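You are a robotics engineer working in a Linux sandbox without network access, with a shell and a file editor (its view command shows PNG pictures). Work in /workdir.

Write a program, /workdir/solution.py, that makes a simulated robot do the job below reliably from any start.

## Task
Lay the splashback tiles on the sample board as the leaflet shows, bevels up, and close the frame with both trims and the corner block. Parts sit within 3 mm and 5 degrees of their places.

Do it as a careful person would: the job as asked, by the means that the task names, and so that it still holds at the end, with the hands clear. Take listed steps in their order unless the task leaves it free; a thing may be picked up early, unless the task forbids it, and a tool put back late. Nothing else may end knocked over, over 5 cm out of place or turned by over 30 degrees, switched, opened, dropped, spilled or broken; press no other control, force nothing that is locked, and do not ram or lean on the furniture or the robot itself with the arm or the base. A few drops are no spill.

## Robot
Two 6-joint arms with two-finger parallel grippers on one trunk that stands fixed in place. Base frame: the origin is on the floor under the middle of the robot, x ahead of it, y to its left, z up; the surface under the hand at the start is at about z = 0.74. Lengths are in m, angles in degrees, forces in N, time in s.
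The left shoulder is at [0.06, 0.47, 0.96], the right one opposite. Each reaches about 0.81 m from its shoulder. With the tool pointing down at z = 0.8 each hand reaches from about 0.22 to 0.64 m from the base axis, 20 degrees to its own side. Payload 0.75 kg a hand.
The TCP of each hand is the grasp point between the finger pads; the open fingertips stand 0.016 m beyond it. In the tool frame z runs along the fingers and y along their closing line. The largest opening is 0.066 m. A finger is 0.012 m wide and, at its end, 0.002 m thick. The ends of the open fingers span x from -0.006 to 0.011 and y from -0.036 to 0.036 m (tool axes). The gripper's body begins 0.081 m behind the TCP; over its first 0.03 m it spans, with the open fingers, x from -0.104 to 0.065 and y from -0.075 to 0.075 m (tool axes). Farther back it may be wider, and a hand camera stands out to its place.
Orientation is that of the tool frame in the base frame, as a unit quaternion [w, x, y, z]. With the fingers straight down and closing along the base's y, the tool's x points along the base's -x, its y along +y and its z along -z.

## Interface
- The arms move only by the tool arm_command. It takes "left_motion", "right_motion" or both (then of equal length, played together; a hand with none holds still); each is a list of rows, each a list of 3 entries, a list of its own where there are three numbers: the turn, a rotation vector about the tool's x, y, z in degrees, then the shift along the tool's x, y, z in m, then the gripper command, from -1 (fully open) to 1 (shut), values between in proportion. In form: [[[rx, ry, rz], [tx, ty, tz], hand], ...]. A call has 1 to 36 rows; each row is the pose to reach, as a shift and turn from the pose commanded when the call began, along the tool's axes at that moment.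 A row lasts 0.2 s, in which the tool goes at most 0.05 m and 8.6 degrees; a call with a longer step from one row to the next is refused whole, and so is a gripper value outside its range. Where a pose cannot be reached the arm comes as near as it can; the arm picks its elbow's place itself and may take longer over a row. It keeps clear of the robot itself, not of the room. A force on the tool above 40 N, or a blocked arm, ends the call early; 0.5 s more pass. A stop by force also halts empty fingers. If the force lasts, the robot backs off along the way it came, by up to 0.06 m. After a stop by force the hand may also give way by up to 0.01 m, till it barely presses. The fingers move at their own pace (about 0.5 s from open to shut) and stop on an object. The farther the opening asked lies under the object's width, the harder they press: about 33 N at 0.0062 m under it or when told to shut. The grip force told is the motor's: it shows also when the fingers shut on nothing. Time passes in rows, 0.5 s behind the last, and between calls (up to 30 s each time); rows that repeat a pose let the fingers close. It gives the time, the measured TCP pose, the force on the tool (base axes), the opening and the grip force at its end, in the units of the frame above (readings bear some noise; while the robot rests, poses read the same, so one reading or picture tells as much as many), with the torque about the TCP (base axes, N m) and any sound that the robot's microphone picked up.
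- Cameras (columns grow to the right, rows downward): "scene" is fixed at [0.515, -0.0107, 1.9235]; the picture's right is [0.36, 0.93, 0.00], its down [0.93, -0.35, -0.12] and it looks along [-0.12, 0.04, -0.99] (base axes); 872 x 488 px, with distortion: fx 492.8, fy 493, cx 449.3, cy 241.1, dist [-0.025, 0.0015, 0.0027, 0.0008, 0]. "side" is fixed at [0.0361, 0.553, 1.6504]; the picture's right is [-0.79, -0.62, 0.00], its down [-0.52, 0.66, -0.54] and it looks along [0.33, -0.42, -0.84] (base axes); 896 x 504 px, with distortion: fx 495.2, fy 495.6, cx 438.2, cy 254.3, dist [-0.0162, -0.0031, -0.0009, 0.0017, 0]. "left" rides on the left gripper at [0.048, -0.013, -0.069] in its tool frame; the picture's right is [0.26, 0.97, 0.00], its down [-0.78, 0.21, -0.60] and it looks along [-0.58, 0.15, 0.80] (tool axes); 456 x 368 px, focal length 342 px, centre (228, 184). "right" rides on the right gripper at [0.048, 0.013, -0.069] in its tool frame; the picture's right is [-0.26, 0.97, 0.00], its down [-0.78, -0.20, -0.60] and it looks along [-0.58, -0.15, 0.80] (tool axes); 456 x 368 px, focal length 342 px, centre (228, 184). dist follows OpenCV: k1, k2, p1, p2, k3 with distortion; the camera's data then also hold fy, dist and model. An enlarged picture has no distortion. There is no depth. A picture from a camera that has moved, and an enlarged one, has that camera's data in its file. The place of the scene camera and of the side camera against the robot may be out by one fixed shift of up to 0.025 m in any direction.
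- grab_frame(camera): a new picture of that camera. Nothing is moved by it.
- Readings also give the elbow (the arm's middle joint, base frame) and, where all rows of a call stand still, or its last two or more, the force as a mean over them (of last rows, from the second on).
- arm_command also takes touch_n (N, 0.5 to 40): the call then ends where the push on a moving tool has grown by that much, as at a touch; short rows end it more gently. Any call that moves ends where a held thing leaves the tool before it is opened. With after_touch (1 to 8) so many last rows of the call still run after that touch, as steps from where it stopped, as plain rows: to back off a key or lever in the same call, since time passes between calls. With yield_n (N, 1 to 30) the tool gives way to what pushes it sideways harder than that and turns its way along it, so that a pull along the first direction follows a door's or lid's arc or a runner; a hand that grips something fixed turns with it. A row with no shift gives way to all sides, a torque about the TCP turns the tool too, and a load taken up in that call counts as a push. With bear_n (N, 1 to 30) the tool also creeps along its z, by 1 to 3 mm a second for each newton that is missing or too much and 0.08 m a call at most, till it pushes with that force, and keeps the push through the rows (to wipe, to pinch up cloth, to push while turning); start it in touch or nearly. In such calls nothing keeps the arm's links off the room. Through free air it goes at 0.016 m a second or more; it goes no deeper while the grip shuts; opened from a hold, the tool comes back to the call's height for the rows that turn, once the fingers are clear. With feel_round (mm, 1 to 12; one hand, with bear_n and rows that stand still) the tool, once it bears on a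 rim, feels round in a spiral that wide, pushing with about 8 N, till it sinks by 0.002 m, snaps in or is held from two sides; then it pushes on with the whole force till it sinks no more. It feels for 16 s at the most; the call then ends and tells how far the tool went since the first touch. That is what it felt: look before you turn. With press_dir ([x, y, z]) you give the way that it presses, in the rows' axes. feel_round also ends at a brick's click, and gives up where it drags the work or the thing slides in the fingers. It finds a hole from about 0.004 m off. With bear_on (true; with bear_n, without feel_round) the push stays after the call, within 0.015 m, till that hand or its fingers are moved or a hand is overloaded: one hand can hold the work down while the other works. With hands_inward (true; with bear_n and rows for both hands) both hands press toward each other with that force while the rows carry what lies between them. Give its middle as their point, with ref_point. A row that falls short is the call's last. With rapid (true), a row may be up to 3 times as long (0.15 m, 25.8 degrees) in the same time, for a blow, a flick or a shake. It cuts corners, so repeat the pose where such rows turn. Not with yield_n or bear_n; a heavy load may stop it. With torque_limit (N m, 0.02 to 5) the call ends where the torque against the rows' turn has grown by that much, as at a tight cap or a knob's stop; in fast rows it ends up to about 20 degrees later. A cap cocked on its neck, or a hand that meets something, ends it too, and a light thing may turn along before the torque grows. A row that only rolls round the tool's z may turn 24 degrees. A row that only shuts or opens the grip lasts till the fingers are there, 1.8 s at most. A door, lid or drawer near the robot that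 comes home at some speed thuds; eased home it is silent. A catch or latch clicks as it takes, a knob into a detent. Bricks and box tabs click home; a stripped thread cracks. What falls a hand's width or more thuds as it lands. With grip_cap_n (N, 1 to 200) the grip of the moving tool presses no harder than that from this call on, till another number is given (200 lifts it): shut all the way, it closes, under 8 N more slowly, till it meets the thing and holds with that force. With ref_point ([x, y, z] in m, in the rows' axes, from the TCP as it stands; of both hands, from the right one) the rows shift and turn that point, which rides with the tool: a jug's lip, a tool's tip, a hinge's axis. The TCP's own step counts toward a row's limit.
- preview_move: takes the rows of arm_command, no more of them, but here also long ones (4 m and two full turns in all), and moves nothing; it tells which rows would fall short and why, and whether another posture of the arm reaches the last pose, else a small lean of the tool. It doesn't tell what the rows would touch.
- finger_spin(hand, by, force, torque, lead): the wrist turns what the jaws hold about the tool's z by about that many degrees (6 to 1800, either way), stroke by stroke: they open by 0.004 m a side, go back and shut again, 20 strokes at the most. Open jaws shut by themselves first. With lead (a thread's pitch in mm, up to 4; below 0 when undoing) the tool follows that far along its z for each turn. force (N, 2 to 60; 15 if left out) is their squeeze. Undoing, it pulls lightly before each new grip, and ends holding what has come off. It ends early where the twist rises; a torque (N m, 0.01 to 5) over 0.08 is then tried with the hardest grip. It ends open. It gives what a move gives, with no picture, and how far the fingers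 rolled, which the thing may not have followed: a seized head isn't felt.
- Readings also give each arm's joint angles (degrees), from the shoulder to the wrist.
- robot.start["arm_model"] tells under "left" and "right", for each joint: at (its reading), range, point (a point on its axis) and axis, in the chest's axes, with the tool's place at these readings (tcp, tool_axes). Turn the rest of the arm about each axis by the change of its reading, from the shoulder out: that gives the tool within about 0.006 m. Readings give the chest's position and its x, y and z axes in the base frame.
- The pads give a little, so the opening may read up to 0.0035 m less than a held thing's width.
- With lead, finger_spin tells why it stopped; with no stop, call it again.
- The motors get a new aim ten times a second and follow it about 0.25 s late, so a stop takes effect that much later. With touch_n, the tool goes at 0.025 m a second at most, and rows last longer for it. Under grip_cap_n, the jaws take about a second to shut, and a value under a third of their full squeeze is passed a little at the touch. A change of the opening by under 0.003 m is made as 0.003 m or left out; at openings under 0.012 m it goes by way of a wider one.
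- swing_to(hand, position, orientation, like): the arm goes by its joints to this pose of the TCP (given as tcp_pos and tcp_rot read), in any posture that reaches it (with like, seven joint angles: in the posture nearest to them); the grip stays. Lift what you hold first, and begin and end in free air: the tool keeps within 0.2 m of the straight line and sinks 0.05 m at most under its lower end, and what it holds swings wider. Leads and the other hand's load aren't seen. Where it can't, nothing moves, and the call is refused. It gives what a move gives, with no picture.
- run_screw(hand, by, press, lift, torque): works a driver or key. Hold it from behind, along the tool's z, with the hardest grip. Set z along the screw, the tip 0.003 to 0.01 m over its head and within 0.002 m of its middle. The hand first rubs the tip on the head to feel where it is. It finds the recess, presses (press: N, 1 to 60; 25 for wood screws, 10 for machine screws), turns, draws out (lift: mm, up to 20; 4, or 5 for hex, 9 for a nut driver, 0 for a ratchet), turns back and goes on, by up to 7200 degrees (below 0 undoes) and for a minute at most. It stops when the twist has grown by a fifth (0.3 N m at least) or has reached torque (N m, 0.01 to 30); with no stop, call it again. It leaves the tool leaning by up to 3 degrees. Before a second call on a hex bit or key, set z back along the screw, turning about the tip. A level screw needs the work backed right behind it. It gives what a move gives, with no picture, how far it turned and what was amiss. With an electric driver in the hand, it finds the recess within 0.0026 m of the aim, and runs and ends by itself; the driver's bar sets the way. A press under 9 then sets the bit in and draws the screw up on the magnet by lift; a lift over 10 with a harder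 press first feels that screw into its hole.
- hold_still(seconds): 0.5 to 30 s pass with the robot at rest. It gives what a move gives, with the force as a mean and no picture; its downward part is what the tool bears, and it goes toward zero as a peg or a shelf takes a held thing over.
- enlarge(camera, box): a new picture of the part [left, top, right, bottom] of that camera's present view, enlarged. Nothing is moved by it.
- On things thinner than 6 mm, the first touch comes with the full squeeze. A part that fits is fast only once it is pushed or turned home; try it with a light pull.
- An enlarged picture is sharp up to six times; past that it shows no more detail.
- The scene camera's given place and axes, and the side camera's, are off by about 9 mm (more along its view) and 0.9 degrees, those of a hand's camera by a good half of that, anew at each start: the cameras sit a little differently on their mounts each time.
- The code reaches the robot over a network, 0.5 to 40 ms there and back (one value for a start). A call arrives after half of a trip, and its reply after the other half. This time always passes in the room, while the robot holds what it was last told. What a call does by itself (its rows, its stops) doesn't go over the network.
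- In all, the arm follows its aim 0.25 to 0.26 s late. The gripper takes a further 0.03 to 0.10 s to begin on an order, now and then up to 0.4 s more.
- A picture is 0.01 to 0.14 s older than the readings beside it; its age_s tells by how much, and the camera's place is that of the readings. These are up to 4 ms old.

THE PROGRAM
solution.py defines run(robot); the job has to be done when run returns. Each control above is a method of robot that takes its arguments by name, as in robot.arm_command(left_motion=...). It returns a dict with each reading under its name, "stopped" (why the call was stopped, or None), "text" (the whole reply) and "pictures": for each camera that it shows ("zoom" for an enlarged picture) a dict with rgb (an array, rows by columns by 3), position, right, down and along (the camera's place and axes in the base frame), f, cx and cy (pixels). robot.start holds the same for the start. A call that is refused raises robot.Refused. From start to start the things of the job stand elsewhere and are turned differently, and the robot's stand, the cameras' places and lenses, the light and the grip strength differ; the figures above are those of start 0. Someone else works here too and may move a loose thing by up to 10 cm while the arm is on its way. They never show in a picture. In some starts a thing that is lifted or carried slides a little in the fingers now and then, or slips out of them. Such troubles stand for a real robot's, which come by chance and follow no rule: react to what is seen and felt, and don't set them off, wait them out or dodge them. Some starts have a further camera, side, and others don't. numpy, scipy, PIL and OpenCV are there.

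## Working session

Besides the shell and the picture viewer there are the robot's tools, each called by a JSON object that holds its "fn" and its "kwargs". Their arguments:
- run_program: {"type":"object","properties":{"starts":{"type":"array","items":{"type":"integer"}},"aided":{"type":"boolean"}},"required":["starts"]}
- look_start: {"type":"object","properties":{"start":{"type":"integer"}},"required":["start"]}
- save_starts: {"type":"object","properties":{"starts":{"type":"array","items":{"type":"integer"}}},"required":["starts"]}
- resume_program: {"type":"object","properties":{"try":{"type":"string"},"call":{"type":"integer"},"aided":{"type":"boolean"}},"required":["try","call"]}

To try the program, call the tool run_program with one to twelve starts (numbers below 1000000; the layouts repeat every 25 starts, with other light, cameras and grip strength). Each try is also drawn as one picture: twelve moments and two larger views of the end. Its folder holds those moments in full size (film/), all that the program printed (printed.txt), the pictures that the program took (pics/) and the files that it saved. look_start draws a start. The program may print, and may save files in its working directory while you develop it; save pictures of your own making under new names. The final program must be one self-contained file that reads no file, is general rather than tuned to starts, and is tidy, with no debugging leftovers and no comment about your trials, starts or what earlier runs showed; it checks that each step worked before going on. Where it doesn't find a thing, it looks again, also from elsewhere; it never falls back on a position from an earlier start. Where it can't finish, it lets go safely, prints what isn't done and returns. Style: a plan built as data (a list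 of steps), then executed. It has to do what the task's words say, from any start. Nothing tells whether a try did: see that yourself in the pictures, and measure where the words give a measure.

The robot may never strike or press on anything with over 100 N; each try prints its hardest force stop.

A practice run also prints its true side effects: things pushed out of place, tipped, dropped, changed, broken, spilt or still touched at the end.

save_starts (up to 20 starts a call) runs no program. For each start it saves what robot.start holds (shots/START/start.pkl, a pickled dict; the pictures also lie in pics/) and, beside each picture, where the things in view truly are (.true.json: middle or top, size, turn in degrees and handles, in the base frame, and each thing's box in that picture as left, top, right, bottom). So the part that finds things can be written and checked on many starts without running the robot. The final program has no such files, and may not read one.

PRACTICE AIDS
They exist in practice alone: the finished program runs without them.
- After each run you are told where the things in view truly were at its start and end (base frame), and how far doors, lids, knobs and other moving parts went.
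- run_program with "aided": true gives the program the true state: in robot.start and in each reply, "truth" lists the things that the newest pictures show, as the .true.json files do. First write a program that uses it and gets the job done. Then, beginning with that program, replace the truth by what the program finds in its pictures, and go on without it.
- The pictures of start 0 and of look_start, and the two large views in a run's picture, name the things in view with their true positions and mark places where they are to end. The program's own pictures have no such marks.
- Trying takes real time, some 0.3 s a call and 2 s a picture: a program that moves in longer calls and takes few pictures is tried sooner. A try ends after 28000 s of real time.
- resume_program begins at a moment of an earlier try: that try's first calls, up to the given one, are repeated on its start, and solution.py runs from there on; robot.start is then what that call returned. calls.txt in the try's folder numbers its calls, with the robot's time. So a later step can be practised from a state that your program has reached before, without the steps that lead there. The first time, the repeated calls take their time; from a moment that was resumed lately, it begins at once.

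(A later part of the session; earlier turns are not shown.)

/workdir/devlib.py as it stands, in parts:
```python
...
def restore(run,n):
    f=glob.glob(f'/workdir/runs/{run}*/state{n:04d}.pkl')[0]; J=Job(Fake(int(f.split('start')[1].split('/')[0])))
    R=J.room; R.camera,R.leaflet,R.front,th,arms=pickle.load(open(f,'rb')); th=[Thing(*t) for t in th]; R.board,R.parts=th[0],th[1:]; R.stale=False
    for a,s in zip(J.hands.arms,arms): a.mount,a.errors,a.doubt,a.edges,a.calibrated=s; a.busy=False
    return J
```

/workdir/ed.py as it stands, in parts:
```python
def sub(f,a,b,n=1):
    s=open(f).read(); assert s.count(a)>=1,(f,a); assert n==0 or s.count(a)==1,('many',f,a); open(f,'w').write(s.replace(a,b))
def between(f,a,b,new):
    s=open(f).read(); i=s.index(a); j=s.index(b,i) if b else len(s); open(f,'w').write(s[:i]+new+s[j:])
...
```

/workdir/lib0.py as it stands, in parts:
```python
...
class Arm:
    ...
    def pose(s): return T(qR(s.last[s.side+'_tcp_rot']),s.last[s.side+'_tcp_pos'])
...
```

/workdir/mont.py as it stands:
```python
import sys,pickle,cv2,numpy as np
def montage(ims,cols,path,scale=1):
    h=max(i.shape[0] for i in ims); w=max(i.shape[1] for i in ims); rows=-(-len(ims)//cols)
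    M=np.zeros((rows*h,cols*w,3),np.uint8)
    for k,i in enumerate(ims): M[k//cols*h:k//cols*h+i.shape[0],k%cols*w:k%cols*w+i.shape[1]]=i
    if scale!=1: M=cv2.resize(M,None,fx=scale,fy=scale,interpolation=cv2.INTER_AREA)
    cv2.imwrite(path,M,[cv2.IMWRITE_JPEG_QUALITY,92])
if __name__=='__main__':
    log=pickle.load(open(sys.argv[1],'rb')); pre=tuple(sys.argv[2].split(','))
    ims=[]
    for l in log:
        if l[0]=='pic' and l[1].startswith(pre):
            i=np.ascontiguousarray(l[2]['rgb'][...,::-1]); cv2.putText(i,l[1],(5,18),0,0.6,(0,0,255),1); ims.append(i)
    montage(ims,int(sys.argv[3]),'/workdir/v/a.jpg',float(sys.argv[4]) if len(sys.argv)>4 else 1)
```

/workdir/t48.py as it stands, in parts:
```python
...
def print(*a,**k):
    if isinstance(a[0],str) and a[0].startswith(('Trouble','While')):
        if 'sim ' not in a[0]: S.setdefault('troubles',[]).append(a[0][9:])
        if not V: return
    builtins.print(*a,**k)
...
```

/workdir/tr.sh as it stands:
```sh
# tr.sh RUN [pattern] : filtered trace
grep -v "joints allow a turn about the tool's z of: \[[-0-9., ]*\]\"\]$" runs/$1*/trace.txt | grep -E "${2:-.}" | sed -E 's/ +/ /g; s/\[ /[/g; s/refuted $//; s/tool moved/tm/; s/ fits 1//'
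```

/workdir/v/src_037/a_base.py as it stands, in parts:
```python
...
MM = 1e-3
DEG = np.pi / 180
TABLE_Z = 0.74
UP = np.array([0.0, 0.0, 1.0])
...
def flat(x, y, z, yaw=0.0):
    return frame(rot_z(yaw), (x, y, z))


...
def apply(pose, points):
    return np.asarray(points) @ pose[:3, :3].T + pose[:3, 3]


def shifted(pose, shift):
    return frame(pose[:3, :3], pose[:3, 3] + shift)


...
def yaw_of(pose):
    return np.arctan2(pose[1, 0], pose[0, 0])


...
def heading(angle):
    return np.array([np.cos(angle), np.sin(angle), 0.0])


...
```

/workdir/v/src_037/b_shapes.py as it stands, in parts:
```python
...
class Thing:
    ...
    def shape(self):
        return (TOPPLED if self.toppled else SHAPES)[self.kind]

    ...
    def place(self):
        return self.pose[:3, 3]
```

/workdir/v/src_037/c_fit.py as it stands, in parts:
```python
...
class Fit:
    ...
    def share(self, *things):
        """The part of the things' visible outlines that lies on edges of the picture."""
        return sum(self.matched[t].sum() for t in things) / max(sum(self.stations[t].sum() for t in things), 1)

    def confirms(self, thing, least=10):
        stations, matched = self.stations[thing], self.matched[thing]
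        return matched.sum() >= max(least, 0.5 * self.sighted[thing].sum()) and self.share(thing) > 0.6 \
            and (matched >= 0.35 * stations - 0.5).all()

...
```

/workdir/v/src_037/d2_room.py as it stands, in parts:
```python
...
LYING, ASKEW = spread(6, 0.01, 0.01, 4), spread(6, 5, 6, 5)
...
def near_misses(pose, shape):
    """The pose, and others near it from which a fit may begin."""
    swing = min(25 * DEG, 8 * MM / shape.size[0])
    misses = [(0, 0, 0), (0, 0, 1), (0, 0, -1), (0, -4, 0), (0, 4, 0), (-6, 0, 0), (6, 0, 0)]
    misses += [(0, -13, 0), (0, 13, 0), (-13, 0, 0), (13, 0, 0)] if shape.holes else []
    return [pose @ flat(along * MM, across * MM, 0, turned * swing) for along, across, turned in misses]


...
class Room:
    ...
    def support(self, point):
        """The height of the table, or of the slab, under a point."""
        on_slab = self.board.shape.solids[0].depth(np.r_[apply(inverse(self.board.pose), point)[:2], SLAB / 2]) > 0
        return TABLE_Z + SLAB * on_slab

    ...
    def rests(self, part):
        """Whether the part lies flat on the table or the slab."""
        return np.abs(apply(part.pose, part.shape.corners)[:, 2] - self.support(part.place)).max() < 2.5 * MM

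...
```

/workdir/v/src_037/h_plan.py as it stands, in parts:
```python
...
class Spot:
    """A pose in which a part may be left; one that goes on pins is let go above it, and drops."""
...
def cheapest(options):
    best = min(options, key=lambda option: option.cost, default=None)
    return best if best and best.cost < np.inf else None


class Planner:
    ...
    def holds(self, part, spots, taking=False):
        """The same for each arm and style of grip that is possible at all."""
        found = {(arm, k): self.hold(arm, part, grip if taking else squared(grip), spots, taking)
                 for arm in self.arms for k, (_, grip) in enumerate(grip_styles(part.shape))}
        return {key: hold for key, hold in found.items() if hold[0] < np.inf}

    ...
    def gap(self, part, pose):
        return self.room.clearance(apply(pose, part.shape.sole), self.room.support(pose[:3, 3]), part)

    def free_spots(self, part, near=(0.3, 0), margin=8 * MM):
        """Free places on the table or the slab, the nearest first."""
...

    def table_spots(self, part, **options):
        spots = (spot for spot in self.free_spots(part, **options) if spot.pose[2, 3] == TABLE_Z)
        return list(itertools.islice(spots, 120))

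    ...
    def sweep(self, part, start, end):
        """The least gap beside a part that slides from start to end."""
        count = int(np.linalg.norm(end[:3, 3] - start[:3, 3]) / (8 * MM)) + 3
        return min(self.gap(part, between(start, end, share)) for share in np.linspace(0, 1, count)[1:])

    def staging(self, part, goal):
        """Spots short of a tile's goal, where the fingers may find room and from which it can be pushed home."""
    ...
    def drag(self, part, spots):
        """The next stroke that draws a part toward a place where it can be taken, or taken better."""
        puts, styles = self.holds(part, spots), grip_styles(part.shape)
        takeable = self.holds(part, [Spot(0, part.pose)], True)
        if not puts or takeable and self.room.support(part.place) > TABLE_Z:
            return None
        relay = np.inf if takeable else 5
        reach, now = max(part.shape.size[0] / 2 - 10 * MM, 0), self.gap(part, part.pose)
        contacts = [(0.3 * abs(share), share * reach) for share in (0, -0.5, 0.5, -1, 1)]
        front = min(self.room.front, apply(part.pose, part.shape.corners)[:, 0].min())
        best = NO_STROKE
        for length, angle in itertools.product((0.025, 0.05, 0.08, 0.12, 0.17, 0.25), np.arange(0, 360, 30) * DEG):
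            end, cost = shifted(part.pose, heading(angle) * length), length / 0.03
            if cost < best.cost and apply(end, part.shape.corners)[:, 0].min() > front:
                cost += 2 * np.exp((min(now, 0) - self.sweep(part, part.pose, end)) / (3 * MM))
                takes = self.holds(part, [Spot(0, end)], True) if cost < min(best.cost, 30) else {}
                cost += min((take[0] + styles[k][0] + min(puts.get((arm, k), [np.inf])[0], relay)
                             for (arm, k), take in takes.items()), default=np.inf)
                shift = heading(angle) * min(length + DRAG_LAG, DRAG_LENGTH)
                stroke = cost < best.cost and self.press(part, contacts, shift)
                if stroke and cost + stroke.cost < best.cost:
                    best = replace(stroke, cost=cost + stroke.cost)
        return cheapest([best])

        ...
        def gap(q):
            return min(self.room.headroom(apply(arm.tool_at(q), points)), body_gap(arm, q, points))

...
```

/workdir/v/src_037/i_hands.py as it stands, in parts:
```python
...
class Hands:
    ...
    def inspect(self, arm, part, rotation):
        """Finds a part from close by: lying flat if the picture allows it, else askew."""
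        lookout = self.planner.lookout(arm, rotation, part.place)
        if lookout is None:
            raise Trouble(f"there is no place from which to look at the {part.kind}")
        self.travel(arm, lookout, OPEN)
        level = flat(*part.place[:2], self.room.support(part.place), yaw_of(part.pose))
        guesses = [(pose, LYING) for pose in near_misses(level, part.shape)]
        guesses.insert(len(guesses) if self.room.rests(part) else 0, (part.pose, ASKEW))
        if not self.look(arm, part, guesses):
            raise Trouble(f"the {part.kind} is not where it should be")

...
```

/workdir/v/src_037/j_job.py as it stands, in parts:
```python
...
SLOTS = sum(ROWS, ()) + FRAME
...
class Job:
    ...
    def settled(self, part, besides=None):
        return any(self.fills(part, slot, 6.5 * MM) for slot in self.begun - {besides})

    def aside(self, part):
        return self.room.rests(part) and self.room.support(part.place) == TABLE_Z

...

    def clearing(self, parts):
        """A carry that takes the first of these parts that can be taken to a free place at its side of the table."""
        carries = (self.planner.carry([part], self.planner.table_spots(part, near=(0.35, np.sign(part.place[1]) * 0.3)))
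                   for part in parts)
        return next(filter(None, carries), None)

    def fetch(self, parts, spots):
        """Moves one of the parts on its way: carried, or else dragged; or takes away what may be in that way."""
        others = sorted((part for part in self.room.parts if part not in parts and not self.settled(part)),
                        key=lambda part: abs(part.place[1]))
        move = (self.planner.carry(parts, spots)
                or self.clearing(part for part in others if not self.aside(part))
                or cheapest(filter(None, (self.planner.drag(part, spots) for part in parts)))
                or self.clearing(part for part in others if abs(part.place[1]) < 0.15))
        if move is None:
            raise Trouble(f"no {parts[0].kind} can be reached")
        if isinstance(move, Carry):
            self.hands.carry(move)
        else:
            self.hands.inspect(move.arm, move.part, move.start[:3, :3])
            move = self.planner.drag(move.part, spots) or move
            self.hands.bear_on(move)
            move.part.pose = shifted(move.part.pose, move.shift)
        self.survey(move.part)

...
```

```bash
cd /workdir; bash tr.sh 041_start16 "CARRY|PRINT|survey|BEAR_ON|PUSH|take:|DO |set_down|INSPECT" | awk '$2>=42 && $2<=400' | cut -c1-170 | head -90
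```

```text
 78.7 45 DO ('lay', ['the black tile in row 1, place 1'])
 78.7 45 CARRY right black tile [346.4 -510.7 740. ] cost 2.6 tilt 35 off 0 spots 77
 95.5 53 take: width 48.2 miss [-0.2 0.3 0.1] rot [-0. -0. -0.] F [-5.8 0.5 4.4]
 99.4 54 PRINT Trouble: the right arm was stopped: stopped in row 14 (right hand): the held thing left the tool; the commanded pose is now the measured one.
 107.5 70 survey: pics to #35; 17 parts, missing []; laid: black:b(-141.8_-429.1_3.5_|_-14.1_0.6_147.7)
 107.5 70 CARRY right long trim [335.4 -86.2 740. ] cost 0.1 tilt 0 off 0 spots 49
 125.5 76 take: width 14.9 miss [0.1 0.5 0.1] rot [0.2 -0.1 -0. ] F [2. 4.2 9.1]
 131.9 82 set_down: True
 139.6 87 survey: pics to #39; 17 parts, missing []; laid: black:b(-141.8_-429.1_3.5_|_-14.1_0.6_147.7)
 139.6 87 CARRY right long trim [375.8 -61.3 740. ] cost 0.1 tilt 0 off 0 spots 49
 155.5 93 take: width 15.1 miss [0.8 0.2 0.1] rot [-0. -0.2 0.3] F [1.2 1.4 6.9]
 163.7 102 set_down: True
 171.4 107 survey: pics to #43; 17 parts, missing []; laid: black:b(-141.8_-429.1_3.5_|_-14.1_0.6_147.7)
 171.4 107 CARRY right long trim [362.3 -59.2 740. ] cost 0.1 tilt 0 off 0 spots 49
 187.7 113 take: width 15.1 miss [-0.5 -0.6 -0.8] rot [-0.1 -0.1 0.1] F [-2.9 -3.3 5.4]
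 195.7 122 set_down: True
 203.4 127 survey: pics to #47; 17 parts, missing []; laid: black:b(-141.8_-429.1_3.5_|_-14.1_0.6_147.7)
 203.4 127 CARRY right long trim [377.3 -58.4 740. ] cost 0.1 tilt 0 off 0 spots 49
 220.2 133 take: width 14.9 miss [1. 1.1 -0.4] rot [0.1 -0.2 0.2] F [-5.4 -6.8 1.6]
 227.7 141 set_down: True
 235.2 146 survey: pics to #51; 17 parts, missing []; laid: black:b(-141.8_-429.1_3.5_|_-14.1_0.6_147.7)
 235.2 146 CARRY right long trim [362.3 -59.9 740. ] cost 0.1 tilt 0 off 0 spots 49
 251.5 152 take: width 15.1 miss [-0.1 0.2 -0.1] rot [0. 0. 0.] F [-0.2 -0.9 7. ]
 256.2 156 set_down: True
 263.9 161 survey: pics to #55; 17 parts, missing []; laid: black:b(-141.8_-429.1_3.5_|_-14.1_0.6_147.7)
 263.9 161 CARRY right long trim [375.5 -60.1 740. ] cost 0.1 tilt 0 off 0 spots 49
 280.5 167 take: width 15.1 miss [0.3 0.5 0.1] rot [0.1 -0.2 0.1] F [3.7 2.6 5.3]
 285.1 171 set_down: True
 292.8 176 survey: pics to #59; 17 parts, missing []; laid: black:b(-141.8_-429.1_3.5_|_-14.1_0.6_147.7)
 292.8 176 CARRY right long trim [375.6 -59.6 740. ] cost 0.1 tilt 0 off 0 spots 49
 309.7 182 take: width 15.1 miss [0.7 1.5 -0.5] rot [0.1 -0. 0.2] F [-5.5 -6.4 2.9]
 314.3 186 set_down: True
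 322.0 191 survey: pics to #63; 17 parts, missing []; laid: black:b(-141.8_-429.1_3.5_|_-14.1_0.6_147.7)
 322.0 191 CARRY right long trim [374.9 -60.2 740. ] cost 0.1 tilt 0 off 0 spots 49
 338.4 197 take: width 15.1 miss [0.6 1.2 -0.3] rot [0.1 -0. -0.1] F [-3. -3.4 3.1]
 343.1 201 set_down: True
 350.8 206 survey: pics to #67; 17 parts, missing []; laid: black:b(-141.8_-429.1_3.5_|_-14.1_0.6_147.7)
 350.8 206 CARRY right long trim [375.5 -60.9 740. ] cost 0.1 tilt 0 off 0 spots 49
 367.6 212 take: width 15.1 miss [1.3 1. 0.2] rot [-0. -0.1 0. ] F [-4.2 -6.1 1.6]
 372.3 216 set_down: True
 379.8 221 survey: pics to #71; 17 parts, missing []; laid: black:b(-141.8_-429.1_3.5_|_-14.1_0.6_147.7)
 379.8 221 CARRY right long trim [376.1 -59.6 740. ] cost 0.1 tilt 0 off 0 spots 49
 396.6 227 take: width 15.1 miss [0.4 1.7 -0.2] rot [0.2 -0.1 0.1] F [-5.6 -7.4 1.7]
 402.0 232 set_down: True
 409.5 237 survey: pics to #75; 17 parts, missing []; laid: black:b(-141.8_-429.1_3.5_|_-14.1_0.6_147.7)
 409.5 237 CARRY right long trim [374.9 -59.5 740. ] cost 0.1 tilt 0 off 0 spots 49
 425.8 243 take: width 15.1 miss [0.5 0.2 -0.7] rot [-0.1 -0. -0. ] F [1. 1.2 4.8]
 430.7 247 set_down: True
 438.2 252 survey: pics to #79; 17 parts, missing []; laid: black:b(-141.8_-429.1_3.5_|_-14.1_0.6_147.7)
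 438.2 252 CARRY right long trim [375.7 -59.8 740. ] cost 0.1 tilt 0 off 0 spots 49
 454.9 258 take: width 15.1 miss [1.1 -0.4 0.3] rot [-0.1 -0.1 0.1] F [-5.2 -6. 0.1]
 460.3 263 set_down: True
 467.9 268 survey: pics to #83; 17 parts, missing []; laid: black:b(-141.8_-429.1_3.5_|_-14.1_0.6_147.7)
 467.9 268 CARRY right long trim [375.1 -60.3 740. ] cost 0.1 tilt 0 off 0 spots 49
 484.4 274 take: width 15.1 miss [-1.4 -0.7 -1.4] rot [-0.4 -0.2 0.3] F [-2.6 -4. 4.6]
 488.8 278 set_down: True
 496.5 283 survey: pics to #87; 17 parts, missing []; laid: black:b(-141.8_-429.1_3.5_|_-14.1_0.6_147.7)
 496.5 283 CARRY right long trim [375.1 -58.3 740. ] cost 0.1 tilt 0 off 0 spots 49
 513.1 289 take: width 15.1 miss [0.9 -0.4 0.7] rot [-0.1 -0.2 0.1] F [-3.2 -3.6 5.2]
 517.8 293 set_down: True
 525.4 298 survey: pics to #91; 17 parts, missing []; laid: black:b(-141.8_-429.1_3.5_|_-14.1_0.6_147.7)
 525.4 298 CARRY right long trim [375.5 -59.3 740. ] cost 0.1 tilt 0 off 0 spots 49
 541.7 304 take: width 15.1 miss [-0.2 2. -0.3] rot [0.2 -0.1 0. ] F [-2.3 -3.7 1.6]
 546.6 308 set_down: True
 554.1 313 survey: pics to #95; 17 parts, missing []; laid: black:b(-141.8_-429.1_3.5_|_-14.1_0.6_147.7)
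 554.1 313 CARRY right long trim [375.9 -57.6 740. ] cost 0.1 tilt 0 off 0 spots 49
 570.4 319 take: width 14.9 miss [1.9 1.7 -0.1] rot [0.2 -0.3 0.1] F [-6.5 -6.8 0.8]
 575.8 324 set_down: True
 583.8 329 survey: pics to #99; 17 parts, missing []; laid: black:b(-141.8_-429.1_3.5_|_-14.1_0.6_147.7)
 583.8 329 CARRY right long trim [376. -60. 740.] cost 0.1 tilt 0 off 0 spots 49
 600.0 335 take: width 15.1 miss [-0.1 0.5 0.7] rot [0. -0.2 0.1] F [-0.8 0.2 7.8]
 604.4 339 set_down: True
 612.1 344 survey: pics to #103; 17 parts, missing []; laid: black:b(-141.8_-429.1_3.5_|_-14.1_0.6_147.7)
 612.1 344 CARRY right long trim [375.7 -59.5 740. ] cost 0.1 tilt 0 off 0 spots 49
 628.4 350 take: width 15.1 miss [-0.7 0. -1.1] rot [-0.3 -0.1 0.1] F [2.5 2.2 8. ]
 632.8 354 set_down: True
 640.5 359 survey: pics to #107; 17 parts, missing []; laid: black:b(-141.8_-429.1_3.5_|_-14.1_0.6_147.7)
 640.5 359 CARRY right long trim [375.5 -58.2 740. ] cost 0.1 tilt 0 off 0 spots 49
 656.9 365 take: width 15.1 miss [0.1 0. -0.1] rot [0. -0.1 0. ] F [0.8 0.4 6.5]
 661.6 369 set_down: True
 669.1 374 survey: pics to #111; 17 parts, missing []; laid: black:b(-141.8_-429.1_3.5_|_-14.1_0.6_147.7)
 669.1 374 CARRY right long trim [375.5 -58.8 740. ] cost 0.1 tilt 0 off 0 spots 49
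 685.9 380 take: width 15.1 miss [0.4 -0.3 -1. ] rot [-0. -0.1 0.2] F [2.4 4.2 8.9]
 691.2 385 set_down: True
 699.0 390 survey: pics to #115; 17 parts, missing []; laid: black:b(-141.8_-429.1_3.5_|_-14.1_0.6_147.7)
 699.0 390 PRINT Trouble: the black tile in row 1, place 1 does not go home.
```

View /workdir/runs/041_start16/film.png

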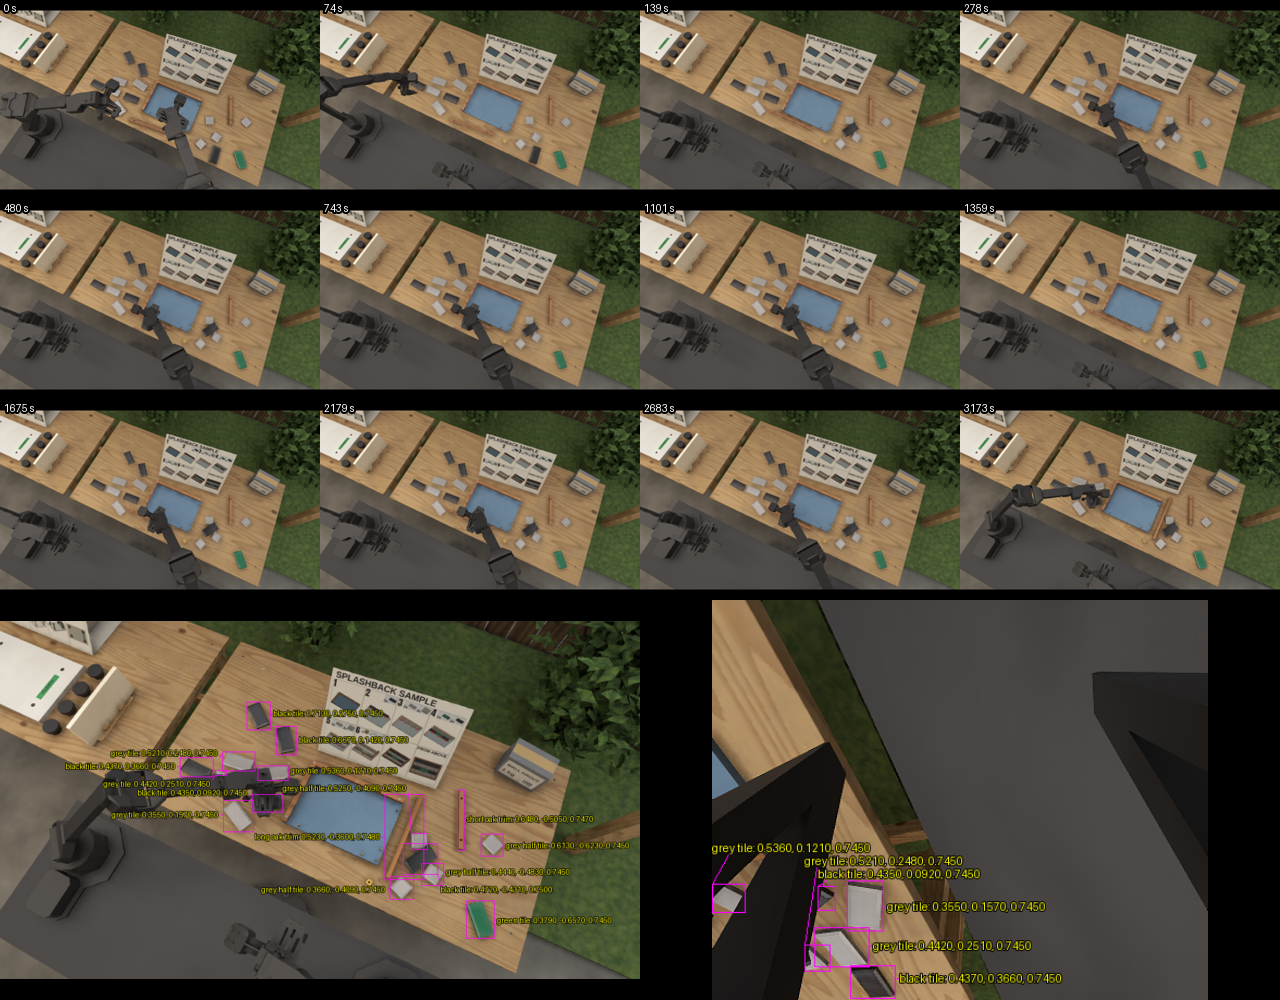

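```bash
cd /workdir && cat src/d2_room.py; cat t68.py | head -30
```

```text
# ---------------------------------------------------------------- the room, by the scene camera

WORK_AREA = np.array([(0.17, -0.72), (0.97, 0.68)])
SCENE_FOCUS = 1500
CLUTTER_HEIGHT = 0.16
STOCK = {"black tile": 5, "grey tile": 4, "green tile": 1, "half tile": 4,
         "long trim": 1, "short trim": 1, "corner block": 1}
SURE_SHARE = 0.8
LYING, ASKEW = spread(6, 0.01, 0.01, 4), spread(6, 5, 6, 5)
KNOWN = np.diag(spread(0.01, 0.01, 0.001, 0.001) ** 2)


class Trouble(Exception):
    """Something is not as planned; the room has to be looked at again."""


def near_misses(pose, shape):
    """The pose, and others near it from which a fit may begin."""
    swing = min(25 * DEG, 8 * MM / shape.size[0])
    misses = [(0, 0, 0), (0, 0, 1), (0, 0, -1), (0, -4, 0), (0, 4, 0), (-6, 0, 0), (6, 0, 0)]
    misses += [(0, -13, 0), (0, 13, 0), (-13, 0, 0), (13, 0, 0)] if shape.holes else []
    return [pose @ flat(along * MM, across * MM, 0, turned * swing) for along, across, turned in misses]


def overlap(part, other):
    """The least level shift that takes a part out of another thing, pins apart."""
    points, shift = apply(inverse(other.pose) @ part.pose, part.shape.sole), np.zeros(3)
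    for solid in other.shape.solids[:3]:
        sides = solid.normals[:, 2] == 0
        depths = solid.offsets[sides] - points[solid.depth(points) > 0] @ solid.normals[sides].T - 0.3 * MM
        depths = depths.max(0, initial=0)
        shift += solid.normals[sides][np.argmin(depths)] * depths.min()
    return other.pose[:3, :3] @ shift * (1, 1, 0)


def clashes(part, other):
    """Whether a part would have to lie in another thing, or be that very thing."""
    return np.linalg.norm(overlap(part, other)) > 2.5 * MM \
        or other.kind != "board" and np.linalg.norm((other.place - part.place)[:2]) < 6 * MM


def sheet_outline(margin):
    """Points round the leaflet's sheet, in the frame of the middle of its foot."""
    corners = rectangle(SHEET_HEIGHT / 2, 0, SHEET_HEIGHT + 2 * margin, SHEET_WIDTH + 2 * margin)
    points = np.vstack([np.linspace(a, b, 30, False) for a, b in zip(corners, np.roll(corners, -1, 0))])
    return points[:, :1] * SHEET_UP + points[:, 1:] * (0, 1, 0) + 4 * MM * UP


def find_leaflet(table, eye, board):
    """The pose of the leaflet that stands behind the board, by the outline of its paper."""
    paper = cv2.blur(np.float32(table.likeness("neutral")), (3, 3))
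    feet = np.array([(x, y, 0) for x in np.arange(15, 130, 3) for y in np.arange(-300, 0, 4)]) * MM
    feet, best = apply(board.pose, feet), (-np.inf, None)
    for yaw in yaw_of(board.pose) + np.arange(-16, 17, 1.5) * DEG:
        rays = feet[:, None] + np.vstack([sheet_outline(-5 * MM), sheet_outline(5 * MM)]) @ rot_z(yaw).T - eye
        cells = np.float32(table.cells(eye + rays * (MAP_Z - eye[2]) / rays[..., 2:])[..., ::-1])
        inner, outer = np.split(cv2.remap(paper, cells, None, cv2.INTER_NEAREST), 2, 1)
        known = np.split(cv2.remap(np.uint8(table.known), cells, None, cv2.INTER_NEAREST), 2, 1)[1]
        score = ((inner - outer) * known).sum(1)
        best = max(best, (score.max(), flat(*feet[np.argmax(score)], yaw)), key=lambda pair: pair[0])
    return best[1]


def find_clutter(table, board, parts):
    """Upright solids round the grey things bigger than a tile, such as cartons, that stand behind the board."""
    for part in parts:
        table.blank(part.pose, part.shape.solids[0])
    grey = cv2.morphologyEx(np.uint8(table.likeness("neutral") > 0.5), cv2.MORPH_OPEN, np.ones((4, 4)))
    grey[:int(table.cells(board.place + 0.1)[0])] = 0
    grey = cv2.morphologyEx(grey, cv2.MORPH_CLOSE, cv2.getStructuringElement(cv2.MORPH_ELLIPSE, (25, 25)))
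    hulls = [cv2.convexHull(outline, clockwise=True)[:, 0, ::-1]
             for outline in cv2.findContours(grey, cv2.RETR_EXTERNAL, cv2.CHAIN_APPROX_SIMPLE)[0]]
    return [Prism(table.point(hull), 0, TABLE_Z + CLUTTER_HEIGHT, "neutral") for hull in hulls
            if np.ptp(hull, axis=0).max() * CELL > 1.15 * TILE_LENGTH]


def lightness(views, camera, tile):
    """Brightness of a tile's faces against its surroundings; gloss only ever adds, so the darker ones count."""
    x, y = np.array(tile.shape.size[:2]) / 2 - BEVEL[0] / 2
    line, z = np.linspace(-0.8, 0.8, 12), TILE_HEIGHT - BEVEL[1] / 2
    faces = [[(t * x, s * y, z) for t in line] for s in (-1, 1)] + [[(s * x, t * y, z) for t in line] for s in (-1, 1)]
    faces.append([(t * x * 0.8, t * y * 0.8, TILE_HEIGHT) for t in line])
    view = max(views, key=lambda v: v.shows(v.project(camera, apply(tile.pose, faces))).sum())
    pixels = view.project(camera, apply(tile.pose, faces))
    shades = sorted(np.median(face[shown]) for face, shown in zip(view.sample(pixels).mean(-1), view.shows(pixels))
                    if shown.any())
    around = view.rgb[::4, ::4].reshape(-1, 3)
    wood = around[np.abs(tint_of(around) - TINTS["wood"]).max(1) < 0.15]
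    return shades[len(shades) // 4] / np.median(wood.mean(1))


def find_hole(view, camera, pose):
    """The middle, in this pose's axes, of the dark disc in oak near its origin; None if it is hidden."""
    offsets = np.array(lattice((-14, 14, 113), (-4, 4, 33), (0, 0, 1))) * MM
    ring = np.array([heading(angle) for angle in np.arange(16) * np.pi / 8])
    inner, outer, wood = (view.sample(view.project(camera, apply(pose, offsets[:, None] + ring * radius)))
                          for radius in HOLE_RADIUS + np.array([-0.7, 0.7, 1.8]) * MM)
    contrast = np.minimum(np.log((outer.sum(-1) + 20) / (inner.sum(-1) + 20)), 1) * (tint_of(wood)[..., 0] > 0.15)
    best = np.argmax(contrast.sum(1))
    return offsets[best, :2] if (contrast[best] > 0.25).sum() >= 13 else None


class Room:
    """The board, the leaflet and the parts, as far as they have been seen."""

    def __init__(self, robot):
        self.robot, self.whole = robot, View(robot.start["pictures"]["scene"])
        self.camera = self.whole.given
        self.board = self.leaflet = self.front = self.memory = None
        self.parts, self.lost, self.clutter, self.stale = [], [], [], True

    @property
    def things(self):
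        return [self.board] + self.parts

    def mask(self, view, camera):
        foot = np.array([(x, y, 0) for x in (0, STAND_DEPTH) for y in (-SHEET_WIDTH / 2, SHEET_WIDTH / 2)])
        points = apply(self.leaflet, np.vstack([sheet_outline(4 * MM), foot]))
        ahead = points[(points - camera[:3, 3]) @ camera[:3, 2] > 0.03]
        if len(ahead) > 2:
            view.hide(camera, ahead)

    def photograph(self, low, high, focus=SCENE_FOCUS):
        """Enlarged views from the scene camera that together show this part of the table."""
        size = np.array(self.whole.clear.shape[::-1])
        box = size * max(self.whole.f / focus, 1 / 6)
        grid = [(x, y, TABLE_Z) for x in np.linspace(low[0], high[0], 30) for y in np.linspace(low[1], high[1], 50)]
        pixels = self.whole.project(self.camera, np.array(grid))
        pixels = np.clip(pixels[((pixels > -10) & (pixels < size + 10)).all(1)], 0, size)
        if len(pixels) == 0:
            return []
        first, last = pixels.min(0), pixels.max(0) - box
        counts = np.ceil(np.maximum(last - first, 0) / (0.9 * box)).astype(int) + 1
        lines = [np.linspace(a, b, n) if n > 1 else [(a + b) / 2] for a, b, n in zip(first, last, counts)]
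        views = []
        for corner in np.clip(list(itertools.product(*lines)), 0, size - box):
            if (np.abs(pixels - corner - box / 2) < 0.45 * box).all(1).any():
                reply = self.robot.enlarge(camera="scene", box=[int(v) for v in (*corner, *(corner + box))])
                views.append(View(reply["pictures"]["zoom"]))
        return views

    def find_board(self, views):
        table = TableMap(views, self.camera, *WORK_AREA)
        size = np.array([DEPTH, SPAN]) + TRIM_WIDTH
        _, x, y, yaw = table.search("blue", size, np.arange(-10, 11, 2) * DEG)[0]
        board = Thing("board", flat(x, y, TABLE_Z, yaw) @ flat(*size / 2, 0))
        found = fit(views, self.camera, np.diag(spread(10, 20, 1, 1) ** 2), [board], {board: LYING}, (10, 6, 3, 2, 2))
        if not found.confirms(board):
            raise Trouble("the board is not seen")
        self.board, self.camera = board, found.camera
        self.leaflet = find_leaflet(TableMap(views, self.camera, WORK_AREA[0], WORK_AREA[1] + (0.2, 0)),
                                    self.camera[:3, 3], board)

    def support(self, point):
        """The height of the table, or of the slab, under a point."""
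        on_slab = self.board.shape.solids[0].depth(np.r_[apply(inverse(self.board.pose), point)[:2], SLAB / 2]) > 0
        return TABLE_Z + SLAB * on_slab

    def resting(self, part, things):
        """The pose in which the part comes to rest, about where it is, on the table and on these things."""
        shape, level = part.shape, flat(*part.place[:2], TABLE_Z, yaw_of(part.pose))
        points = shape.sole * np.r_[1 - 5 * MM / np.array(shape.size[:2]), 0]
        for x in shape.holes:
            points = points[np.hypot(points[:, 0] - x, points[:, 1]) > HOLE_RADIUS + 1.5 * MM]
        heights = np.maximum(tops(apply(level, points), things) - TABLE_Z, 0)
        along, across, height = linprog([0, 0, 1], -(points + UP), -heights, bounds=(None, None)).x
        return level @ frame(rot_y(-np.arctan(along)) @ rot_x(np.arctan(across)), height * UP)

    def rests(self, part):
        """Whether the part lies flat on the table or the slab."""
        return np.abs(apply(part.pose, part.shape.corners)[:, 2] - self.support(part.place)).max() < 2.5 * MM

    @property
    def ceiling(self):
        """The height above which the hand and its load may travel."""
        return TABLE_Z + SLAB + TRIM_HEIGHT + 14 * MM

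    def headroom(self, points):
        """How far the points stay from the leaflet and the other tall things."""
        local = apply(inverse(self.leaflet), points)
        gap = np.max([-local @ rot_y(SHEET_LEAN)[:, 0], np.abs(local[:, 1]) - SHEET_WIDTH / 2,
                      local[:, 2] - SHEET_HEIGHT * SHEET_UP[2]], 0).min()
        return min([gap] + [-solid.depth(points).max() for solid in self.clutter]) - 6 * MM

    def clearance(self, points, level, skip=None):
        """How far the points stay from all that rises above this level."""
        gap = self.headroom(points) if points[:, 2].min() > level - 1.5 * MM else -np.inf
        points = points[points[:, 2] < level + 50 * MM]
        middle = points.mean(0)
        radius = np.linalg.norm(points - middle, axis=1).max() + 15 * MM
        for thing in self.things:
            origin = (middle - thing.place) @ thing.pose[:3, :3]
            for solid in thing.shape.solids if thing is not skip else ():
                if thing.place[2] + solid.top > level + 2 * MM \
                        and np.linalg.norm(origin - solid.middle) < radius + solid.radius:
                    gap = min(gap, -solid.depth((points - thing.place) @ thing.pose[:3, :3]).max())
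        return gap

    def examine(self, views, camera, kind, start):
        """The part of this kind that lies about here, if the pictures bear it out; it rests on lower things."""
        shape = SHAPES[kind]
        views = [v for v in views if v.shows(v.project(camera, apply(start, shape.corners))).any()]
        others = [t for t in self.things if np.linalg.norm(t.place - start[:3, 3]) < 0.25 or t is self.board]
        below = [t for t in others if t.place[2] < start[2, 3] - 2 * MM or t is self.board]
        postures = [(start, False)] + [(start @ turned, True) for turned in shape.turns[:len(shape.turns) // 2]
                                       if kind in TOPPLED]
        results = []
        for middle, toppled in postures if views else ():
            for pose in near_misses(middle, shape):
                part = Thing(kind, pose, toppled)
                for reaches in ((6, 3), (3, 2)):
                    part.pose = self.resting(part, below)
                    doubt = LYING if self.rests(part) else ASKEW
                    found = fit(views, camera, KNOWN, others + [part], {part: doubt}, reaches)
                afloat = np.abs(apply(part.pose - self.resting(part, below), part.shape.corners)[:, 2]).max() > 5 * MM
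                part.share = found.share(part)
                if found.confirms(part) and not afloat and not any(clashes(part, other) for other in others):
                    merit = found.matched[part].sum() * part.share * (1 if self.rests(part) else 0.85)
                    results.append((merit * (0.9 if results else 1), part))
                if part.share > 0.9 and not afloat or part.share < 0.25 and not results:
                    break
        return max(results, key=lambda pair: pair[0])[1] if results else None

    def missing(self, *kinds):
        return sum(STOCK[kind] for kind in kinds) - sum(part.kind in kinds for part in self.parts)

    def unsure(self, *kinds):
        """How many parts of these kinds are missing or doubtful."""
        return self.missing(*kinds) + sum(part.kind in kinds and part.share < SURE_SHARE for part in self.parts)

    def admit(self, part):
        """Adds a part that was missing; one that is clearly seen also takes the place of a doubtful one."""
        weakest = min((old for old in self.parts if old.kind == part.kind), key=lambda old: old.share, default=part)
        if self.missing(part.kind):
            self.parts.append(part)
        elif weakest.share < SURE_SHARE < part.share - 0.05:
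            self.parts[self.parts.index(weakest)] = part

    def search(self, views, camera, before=None):
        """Seeks the parts that are unsure: beside the known ones, or where it looked otherwise before."""
        table, settled = TableMap(views, camera, *WORK_AREA), []
        if before is not None:
            table.blank_unchanged(before)
            settled = list(self.parts)
        for solid in self.board.shape.solids[1:3]:
            table.blank(self.board.pose, solid)
        for kinds in (("grey tile", "black tile"), ("green tile",), ("half tile",),
                      ("long trim",), ("short trim",), ("corner block",)):
            if not self.unsure(*kinds):
                continue
            for part in set(self.parts) - set(settled):
                table.blank(part.pose, part.shape.solids[0])
            shape, wanted = SHAPES[kinds[0]], [kind for kind in kinds if self.unsure(kind)]
            yaws = np.arange(0, shape.period, min(10 * DEG, 8 * MM / shape.size[0]))
            for score, x, y, yaw in table.search(shape.solids[0].tint, shape.size, yaws, self.unsure(*kinds) + 8):
                part = score > 0.3 and self.unsure(*kinds) \
                    and self.examine(views, camera, wanted[0], flat(x, y, self.ceiling, yaw))
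                if part:
                    part.kind = wanted[len(wanted) > 1 and int(lightness(views, camera, part) < 0.87)]
                    self.admit(part)

    def refine(self, trim):
        """Improves a held trim's pose by those of its holes that the arm does not hide."""
        rows, misses = [np.diag(1 / np.array([6 * MM, 0.5 * MM, 0.25 * DEG]))], [np.zeros(3)]
        for x in trim.shape.holes:
            mouth = trim.pose @ flat(x, 0, TRIM_HEIGHT)
            view, *_ = self.photograph(mouth[:2, 3] - 0.01, mouth[:2, 3] + 0.01, 2 * SCENE_FOCUS)
            offset = find_hole(view, self.camera, mouth)
            if offset is not None:
                rows.append(np.array([(1, 0, 0), (0, 1, x)]) / (0.3 * MM))
                misses.append(offset / (0.3 * MM))
        along, across, yaw = np.linalg.lstsq(np.vstack(rows), np.concatenate(misses), rcond=None)[0]
        trim.pose = trim.pose @ flat(along, across, 0, yaw)

    def recheck(self, views):
        """Brings the parts that these views show up to date, drops those that are gone, and parts any that overlap."""
        def shown(part):
            corners = apply(part.pose, part.shape.corners)
            return np.any([view.shows(view.project(self.camera, corners)) for view in views], 0).mean() > 0.7

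        parts = list(filter(shown, self.parts))
        found = fit(views, self.camera, KNOWN, self.things, dict.fromkeys(parts, LYING), (5, 3, 2))
        for part in sorted((part for part in parts if found.stations[part].sum() >= 10), key=found.share):
            part.share = found.share(part)
            if part.share < 0.9 or not self.rests(part):
                self.parts.remove(part)
                better = self.examine(views, self.camera, part.kind, part.pose)
                (self.parts if better or found.confirms(part) else self.lost).append(better or part)
        for part, other in 4 * list(itertools.permutations(self.things, 2)):
            if part in parts:
                part.pose = shifted(part.pose, overlap(part, other) / 2)

    def recall(self, views):
        """Seeks the lost parts where they were last seen, since something may only have covered them."""
        for part in self.lost:
            again = self.missing(part.kind) and self.examine(views, self.camera, part.kind, part.pose)
            self.parts += [again] if again else []

    def survey(self, points=None):
        """Looks at the table round these points, or at all of it, and seeks what is missing."""
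        views = self.photograph(*WORK_AREA if points is None else (points.min(0), points.max(0)))
        first, unsure = self.board is None, self.unsure(*STOCK)
        if first:
            self.find_board(views)
        for view in views:
            self.mask(view, self.camera)
        if self.missing(*STOCK) and not first:
            self.recall(views)
            self.search(views, self.camera, self.memory)
        self.recheck(views)
        short = self.missing(*STOCK)
        if short and not first:
            self.search(views, self.camera, self.memory)
        if self.unsure(*STOCK) and (short or points is None):
            self.search(views, self.camera)
        self.stale = points is not None and (self.stale or self.unsure(*STOCK) > unsure)
        table = TableMap(views, self.camera, *WORK_AREA)
        if first:
            self.camera = fit(views, self.camera, np.diag(spread(1, 10, 0.7, 0.01) ** 2), self.things,
                              dict.fromkeys(self.things, LYING), (4, 2, 2)).camera
            self.front = min(apply(t.pose, t.shape.corners)[:, 0].min() for t in self.things)
            self.memory = TableMap(views, self.camera, *WORK_AREA).rgb
        elif not self.missing(*STOCK):
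            self.memory[table.known], self.lost = table.rgb[table.known], []
        if points is None:
            self.clutter = find_clutter(table, self.board, self.parts)
        return views
from show import *
run,n=sys.argv[1],int(sys.argv[2]); L=load(run); J=restore(run,n); R=J.room
views=[view_of(e) for e in L if e['tag']=='survey' and e['n']==n]
ims=[]
for a in sys.argv[3:]:
    P=np.r_[np.array(a.split(','),float)/1000,0.745]
    v=max(views,key=lambda v:-np.linalg.norm(v.project(R.camera,P)-np.array(v.clear.shape[::-1])/2)); c=v.project(R.camera,P).astype(int)
    x0,y0=np.clip(c-(170,130),0,np.array(v.clear.shape[::-1])-(340,260))
    ims.append(wire(v,R.camera,[p for p in R.parts if np.linalg.norm(p.place-P)<0.15],2,(x0,y0,x0+340,y0+260)))
cv2.imwrite('v/a.jpg',np.hstack(ims))
for p in R.parts:
    f=fit(views,R.camera,KNOWN,R.things,{},(2,))
    break
```

```bash
cd /workdir && python3 t68.py 041_start16 70 472,-431 | tail -3; cat > t78.py <<'EOF'
from devlib import *
import sys,time
J=restore(sys.argv[1],int(sys.argv[2])); R,P=J.room,J.planner
for p in R.parts:
    if p.place[1]<-0.25: print(p.kind,p.place/MM,yaw_of(p.pose)/DEG,R.rests(p), apply(p.pose,p.shape.corners)[:,2]/MM-740 if not R.rests(p) else '')
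t=[p for p in R.parts if not R.rests(p)][0]
print('takes',len(P.holds(t,[Spot(0,t.pose)],True)))
spots=P.staging(t,J.place(SLOTS[0])); print('puts',len(P.holds(t,spots)), 'gap',P.gap(t,t.pose)/MM)
t0=time.time(); print('drag',P.drag(t,spots),time.time()-t0)
for a in range(0,360,30):
    print(a,[round(P.sweep(t,t.pose,shifted(t.pose,heading(a*DEG)*L))/MM,1) for L in (0.025,0.05,0.08)],[len(P.holds(t,[Spot(0,shifted(t.pose,heading(a*DEG)*L))],True)) for L in (0.025,0.05,0.08)])
for p in R.parts:
    if p.place[1]<-0.25: print(p.kind,p.place/MM,len(P.holds(p,[Spot(0,p.pose)],True)))
EOF
python3 t78.py 041_start16 70
```

```text
green tile [ 384.35 -657.71  740.  ] 39.12158047276002 True 
half tile [ 618.62 -623.91  740.  ] 65.61499400020513 True 
half tile [ 530.09 -409.11  740.  ] 22.506424292510676 True 
half tile [ 449.38 -483.19  740.  ] 78.3161374082009 True 
half tile [ 371.33 -409.74  740.  ] 68.71432798802627 True 
short trim [ 653.3  -505.55  740.  ] 17.70122275173086 True 
corner block [ 342.83 -314.21  740.  ] 73.30655973147095 True 
black tile [ 477.36 -430.89  743.53] 147.84325455239224 False [10.03  9.03 -2.96 -1.96]
takes 0
puts 42 gap 2.8530459073592245
drag None 2.752307176589966
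0 [np.float64(0.4), np.float64(-2.9), np.float64(-4.7)] [0, 0, 0]
30 [np.float64(-1.7), np.float64(-4.4), np.float64(-4.6)] [0, 0, 0]
60 [np.float64(-2.2), np.float64(-4.7), np.float64(-4.7)] [0, 0, 0]
90 [np.float64(-1.1), np.float64(-3.9), np.float64(-4.7)] [0, 0, 0]
120 [np.float64(2.4), np.float64(2.3), np.float64(1.3)] [0, 0, 0]
150 [np.float64(1.9), np.float64(-3.8), np.float64(-4.1)] [0, 0, 0]
180 [np.float64(-2.7), np.float64(-4.7), np.float64(-4.7)] [0, 0, 0]
210 [np.float64(-4.4), np.float64(-4.6), np.float64(-4.7)] [0, 0, 0]
240 [np.float64(-4.3), np.float64(-4.6), np.float64(-4.6)] [0, 0, 0]
270 [np.float64(-4.2), np.float64(-4.7), np.float64(-4.7)] [0, 0, 0]
300 [np.float64(-2.3), np.float64(-3.9), np.float64(-4.7)] [0, 0, 0]
330 [np.float64(2.5), np.float64(2.4), np.float64(2.2)] [0, 0, 0]
green tile [ 384.35 -657.71  740.  ] 30
half tile [ 618.62 -623.91  740.  ] 30
half tile [ 530.09 -409.11  740.  ] 22
half tile [ 449.38 -483.19  740.  ] 30
half tile [ 371.33 -409.74  740.  ] 30
short trim [ 653.3  -505.55  740.  ] 143
corner block [ 342.83 -314.21  740.  ] 90
black tile [ 477.36 -430.89  743.53] 0
```

View /workdir/v/a.jpg

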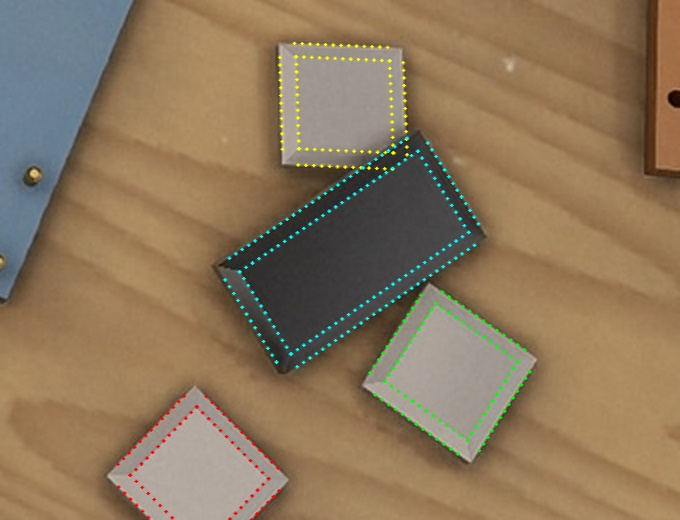

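```bash
cd /workdir && cat > e7.py <<'EOF'
from ed import *
sub(R,'''    def rests(self, part):
''','''    def levelled(self, pose):
        """The pose laid flat on the table or the slab."""
        return flat(*pose[:2, 3], self.support(pose[:3, 3]), yaw_of(pose))

    def unsunk(self, part):
        """The part's pose, raised as far as a corner of it would lie in the table or the slab."""
        corners = apply(part.pose, part.shape.corners)
        return shifted(part.pose, UP * max(min(map(self.support, corners)) - corners[:, 2].min(), 0))

    def rests(self, part):
''')
sub(R,'''                part.share = found.share(part)
                if found.confirms(part) and not afloat''','''                part.pose, part.share = self.unsunk(part), found.share(part)
                if found.confirms(part) and not afloat''')
sub(H,'''        level = flat(*part.place[:2], self.room.support(part.place), yaw_of(part.pose))
        guesses = [(pose, LYING) for pose in near_misses(level, part.shape)]
''','''        guesses = [(pose, LYING) for pose in near_misses(self.room.levelled(part.pose), part.shape)]
''')
sub(P,'''        """The next stroke that draws a part toward a place where it can be taken, or taken better."""''',
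 '''        """The next stroke that draws a part toward a place where it lies flat and can be taken, or taken better."""''')
sub(P,'''                takes = self.holds(part, [Spot(0, end)], True) if cost < min(best.cost, 30) else {}
''','''                end = self.room.levelled(end)
                promising = cost < min(best.cost, 30) and self.gap(part, end) > -MM
                takes = self.holds(part, [Spot(0, end)], True) if promising else {}
''')
between(J,'    def clearing(self, parts):','        if move is None:','''    def clearing(self, parts, barred=lambda place: False):
        """A carry that takes the first of these parts that can be taken to a free place at its side of the table."""
        for part in parts:
            spots = self.planner.table_spots(part, barred, near=(0.35, np.sign(part.place[1]) * 0.3))
            carry = self.planner.carry([part], spots)
            if carry:
                return carry
        return None

    def fetch(self, parts, spots):
        """Moves one of the parts on its way: carried, or else dragged; or takes away what may be in that way."""
        def in_way(place):
            return abs(place[1]) < 0.15 or np.linalg.norm(place - parts[0].place) < 0.12

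        others = sorted((part for part in self.room.parts if part not in parts and not self.settled(part)),
                        key=lambda part: np.linalg.norm(part.place - parts[0].place))
        move = (self.planner.carry(parts, spots)
                or self.clearing(part for part in others if not self.aside(part))
                or cheapest(filter(None, (self.planner.drag(part, spots) for part in parts)))
                or self.clearing((part for part in others if in_way(part.place)), in_way))
''')
sub(P,'''    def table_spots(self, part, **options):
        spots = (spot for spot in self.free_spots(part, **options) if spot.pose[2, 3] == TABLE_Z)
''','''    def table_spots(self, part, barred=lambda place: False, **options):
        spots = (spot for spot in self.free_spots(part, **options)
                 if spot.pose[2, 3] == TABLE_Z and not barred(spot.pose[:3, 3]))
''')
EOF
cat ed.py; python3 e7.py; sed -n '/def clearing/,/def prepare/p' src/j_job.py; python3 t78.py 041_start16 70 | grep -E "takes|puts|drag" | cut -c1-100
```

```text
def sub(f,a,b,n=1):
    s=open(f).read(); assert s.count(a)>=1,(f,a); assert n==0 or s.count(a)==1,('many',f,a); open(f,'w').write(s.replace(a,b))
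def between(f,a,b,new):
    s=open(f).read(); i=s.index(a); j=s.index(b,i) if b else len(s); open(f,'w').write(s[:i]+new+s[j:])
A,B,C,D1,R,E,K,G,P,H,J=['/workdir/src/'+n+'.py' for n in 'a_base b_shapes c_fit d1_find d2_room e_fingers f_kin g_arm h_plan i_hands j_job'.split()]
    def clearing(self, parts, barred=lambda place: False):
        """A carry that takes the first of these parts that can be taken to a free place at its side of the table."""
        for part in parts:
            spots = self.planner.table_spots(part, barred, near=(0.35, np.sign(part.place[1]) * 0.3))
            carry = self.planner.carry([part], spots)
            if carry:
                return carry
        return None

    def fetch(self, parts, spots):
        """Moves one of the parts on its way: carried, or else dragged; or takes away what may be in that way."""
        def in_way(place):
            return abs(place[1]) < 0.15 or np.linalg.norm(place - parts[0].place) < 0.12

        others = sorted((part for part in self.room.parts if part not in parts and not self.settled(part)),
                        key=lambda part: np.linalg.norm(part.place - parts[0].place))
        move = (self.planner.carry(parts, spots)
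                or self.clearing(part for part in others if not self.aside(part))
                or cheapest(filter(None, (self.planner.drag(part, spots) for part in parts)))
                or self.clearing((part for part in others if in_way(part.place)), in_way))
        if move is None:
            raise Trouble(f"no {parts[0].kind} can be reached")
        if isinstance(move, Carry):
            self.hands.carry(move)
        else:
            self.hands.inspect(move.arm, move.part, move.start[:3, :3])
            move = self.planner.drag(move.part, spots) or move
            self.hands.bear_on(move)
            move.part.pose = shifted(move.part.pose, move.shift)
        self.survey(move.part)

    def prepare(self, step):
takes 0
puts 42 gap 2.8530459073592245
drag Stroke(cost=np.float64(4.4163018973565595), arm=<devlib.Arm object at 0x7fb4a4c78050>, part=Thi
```

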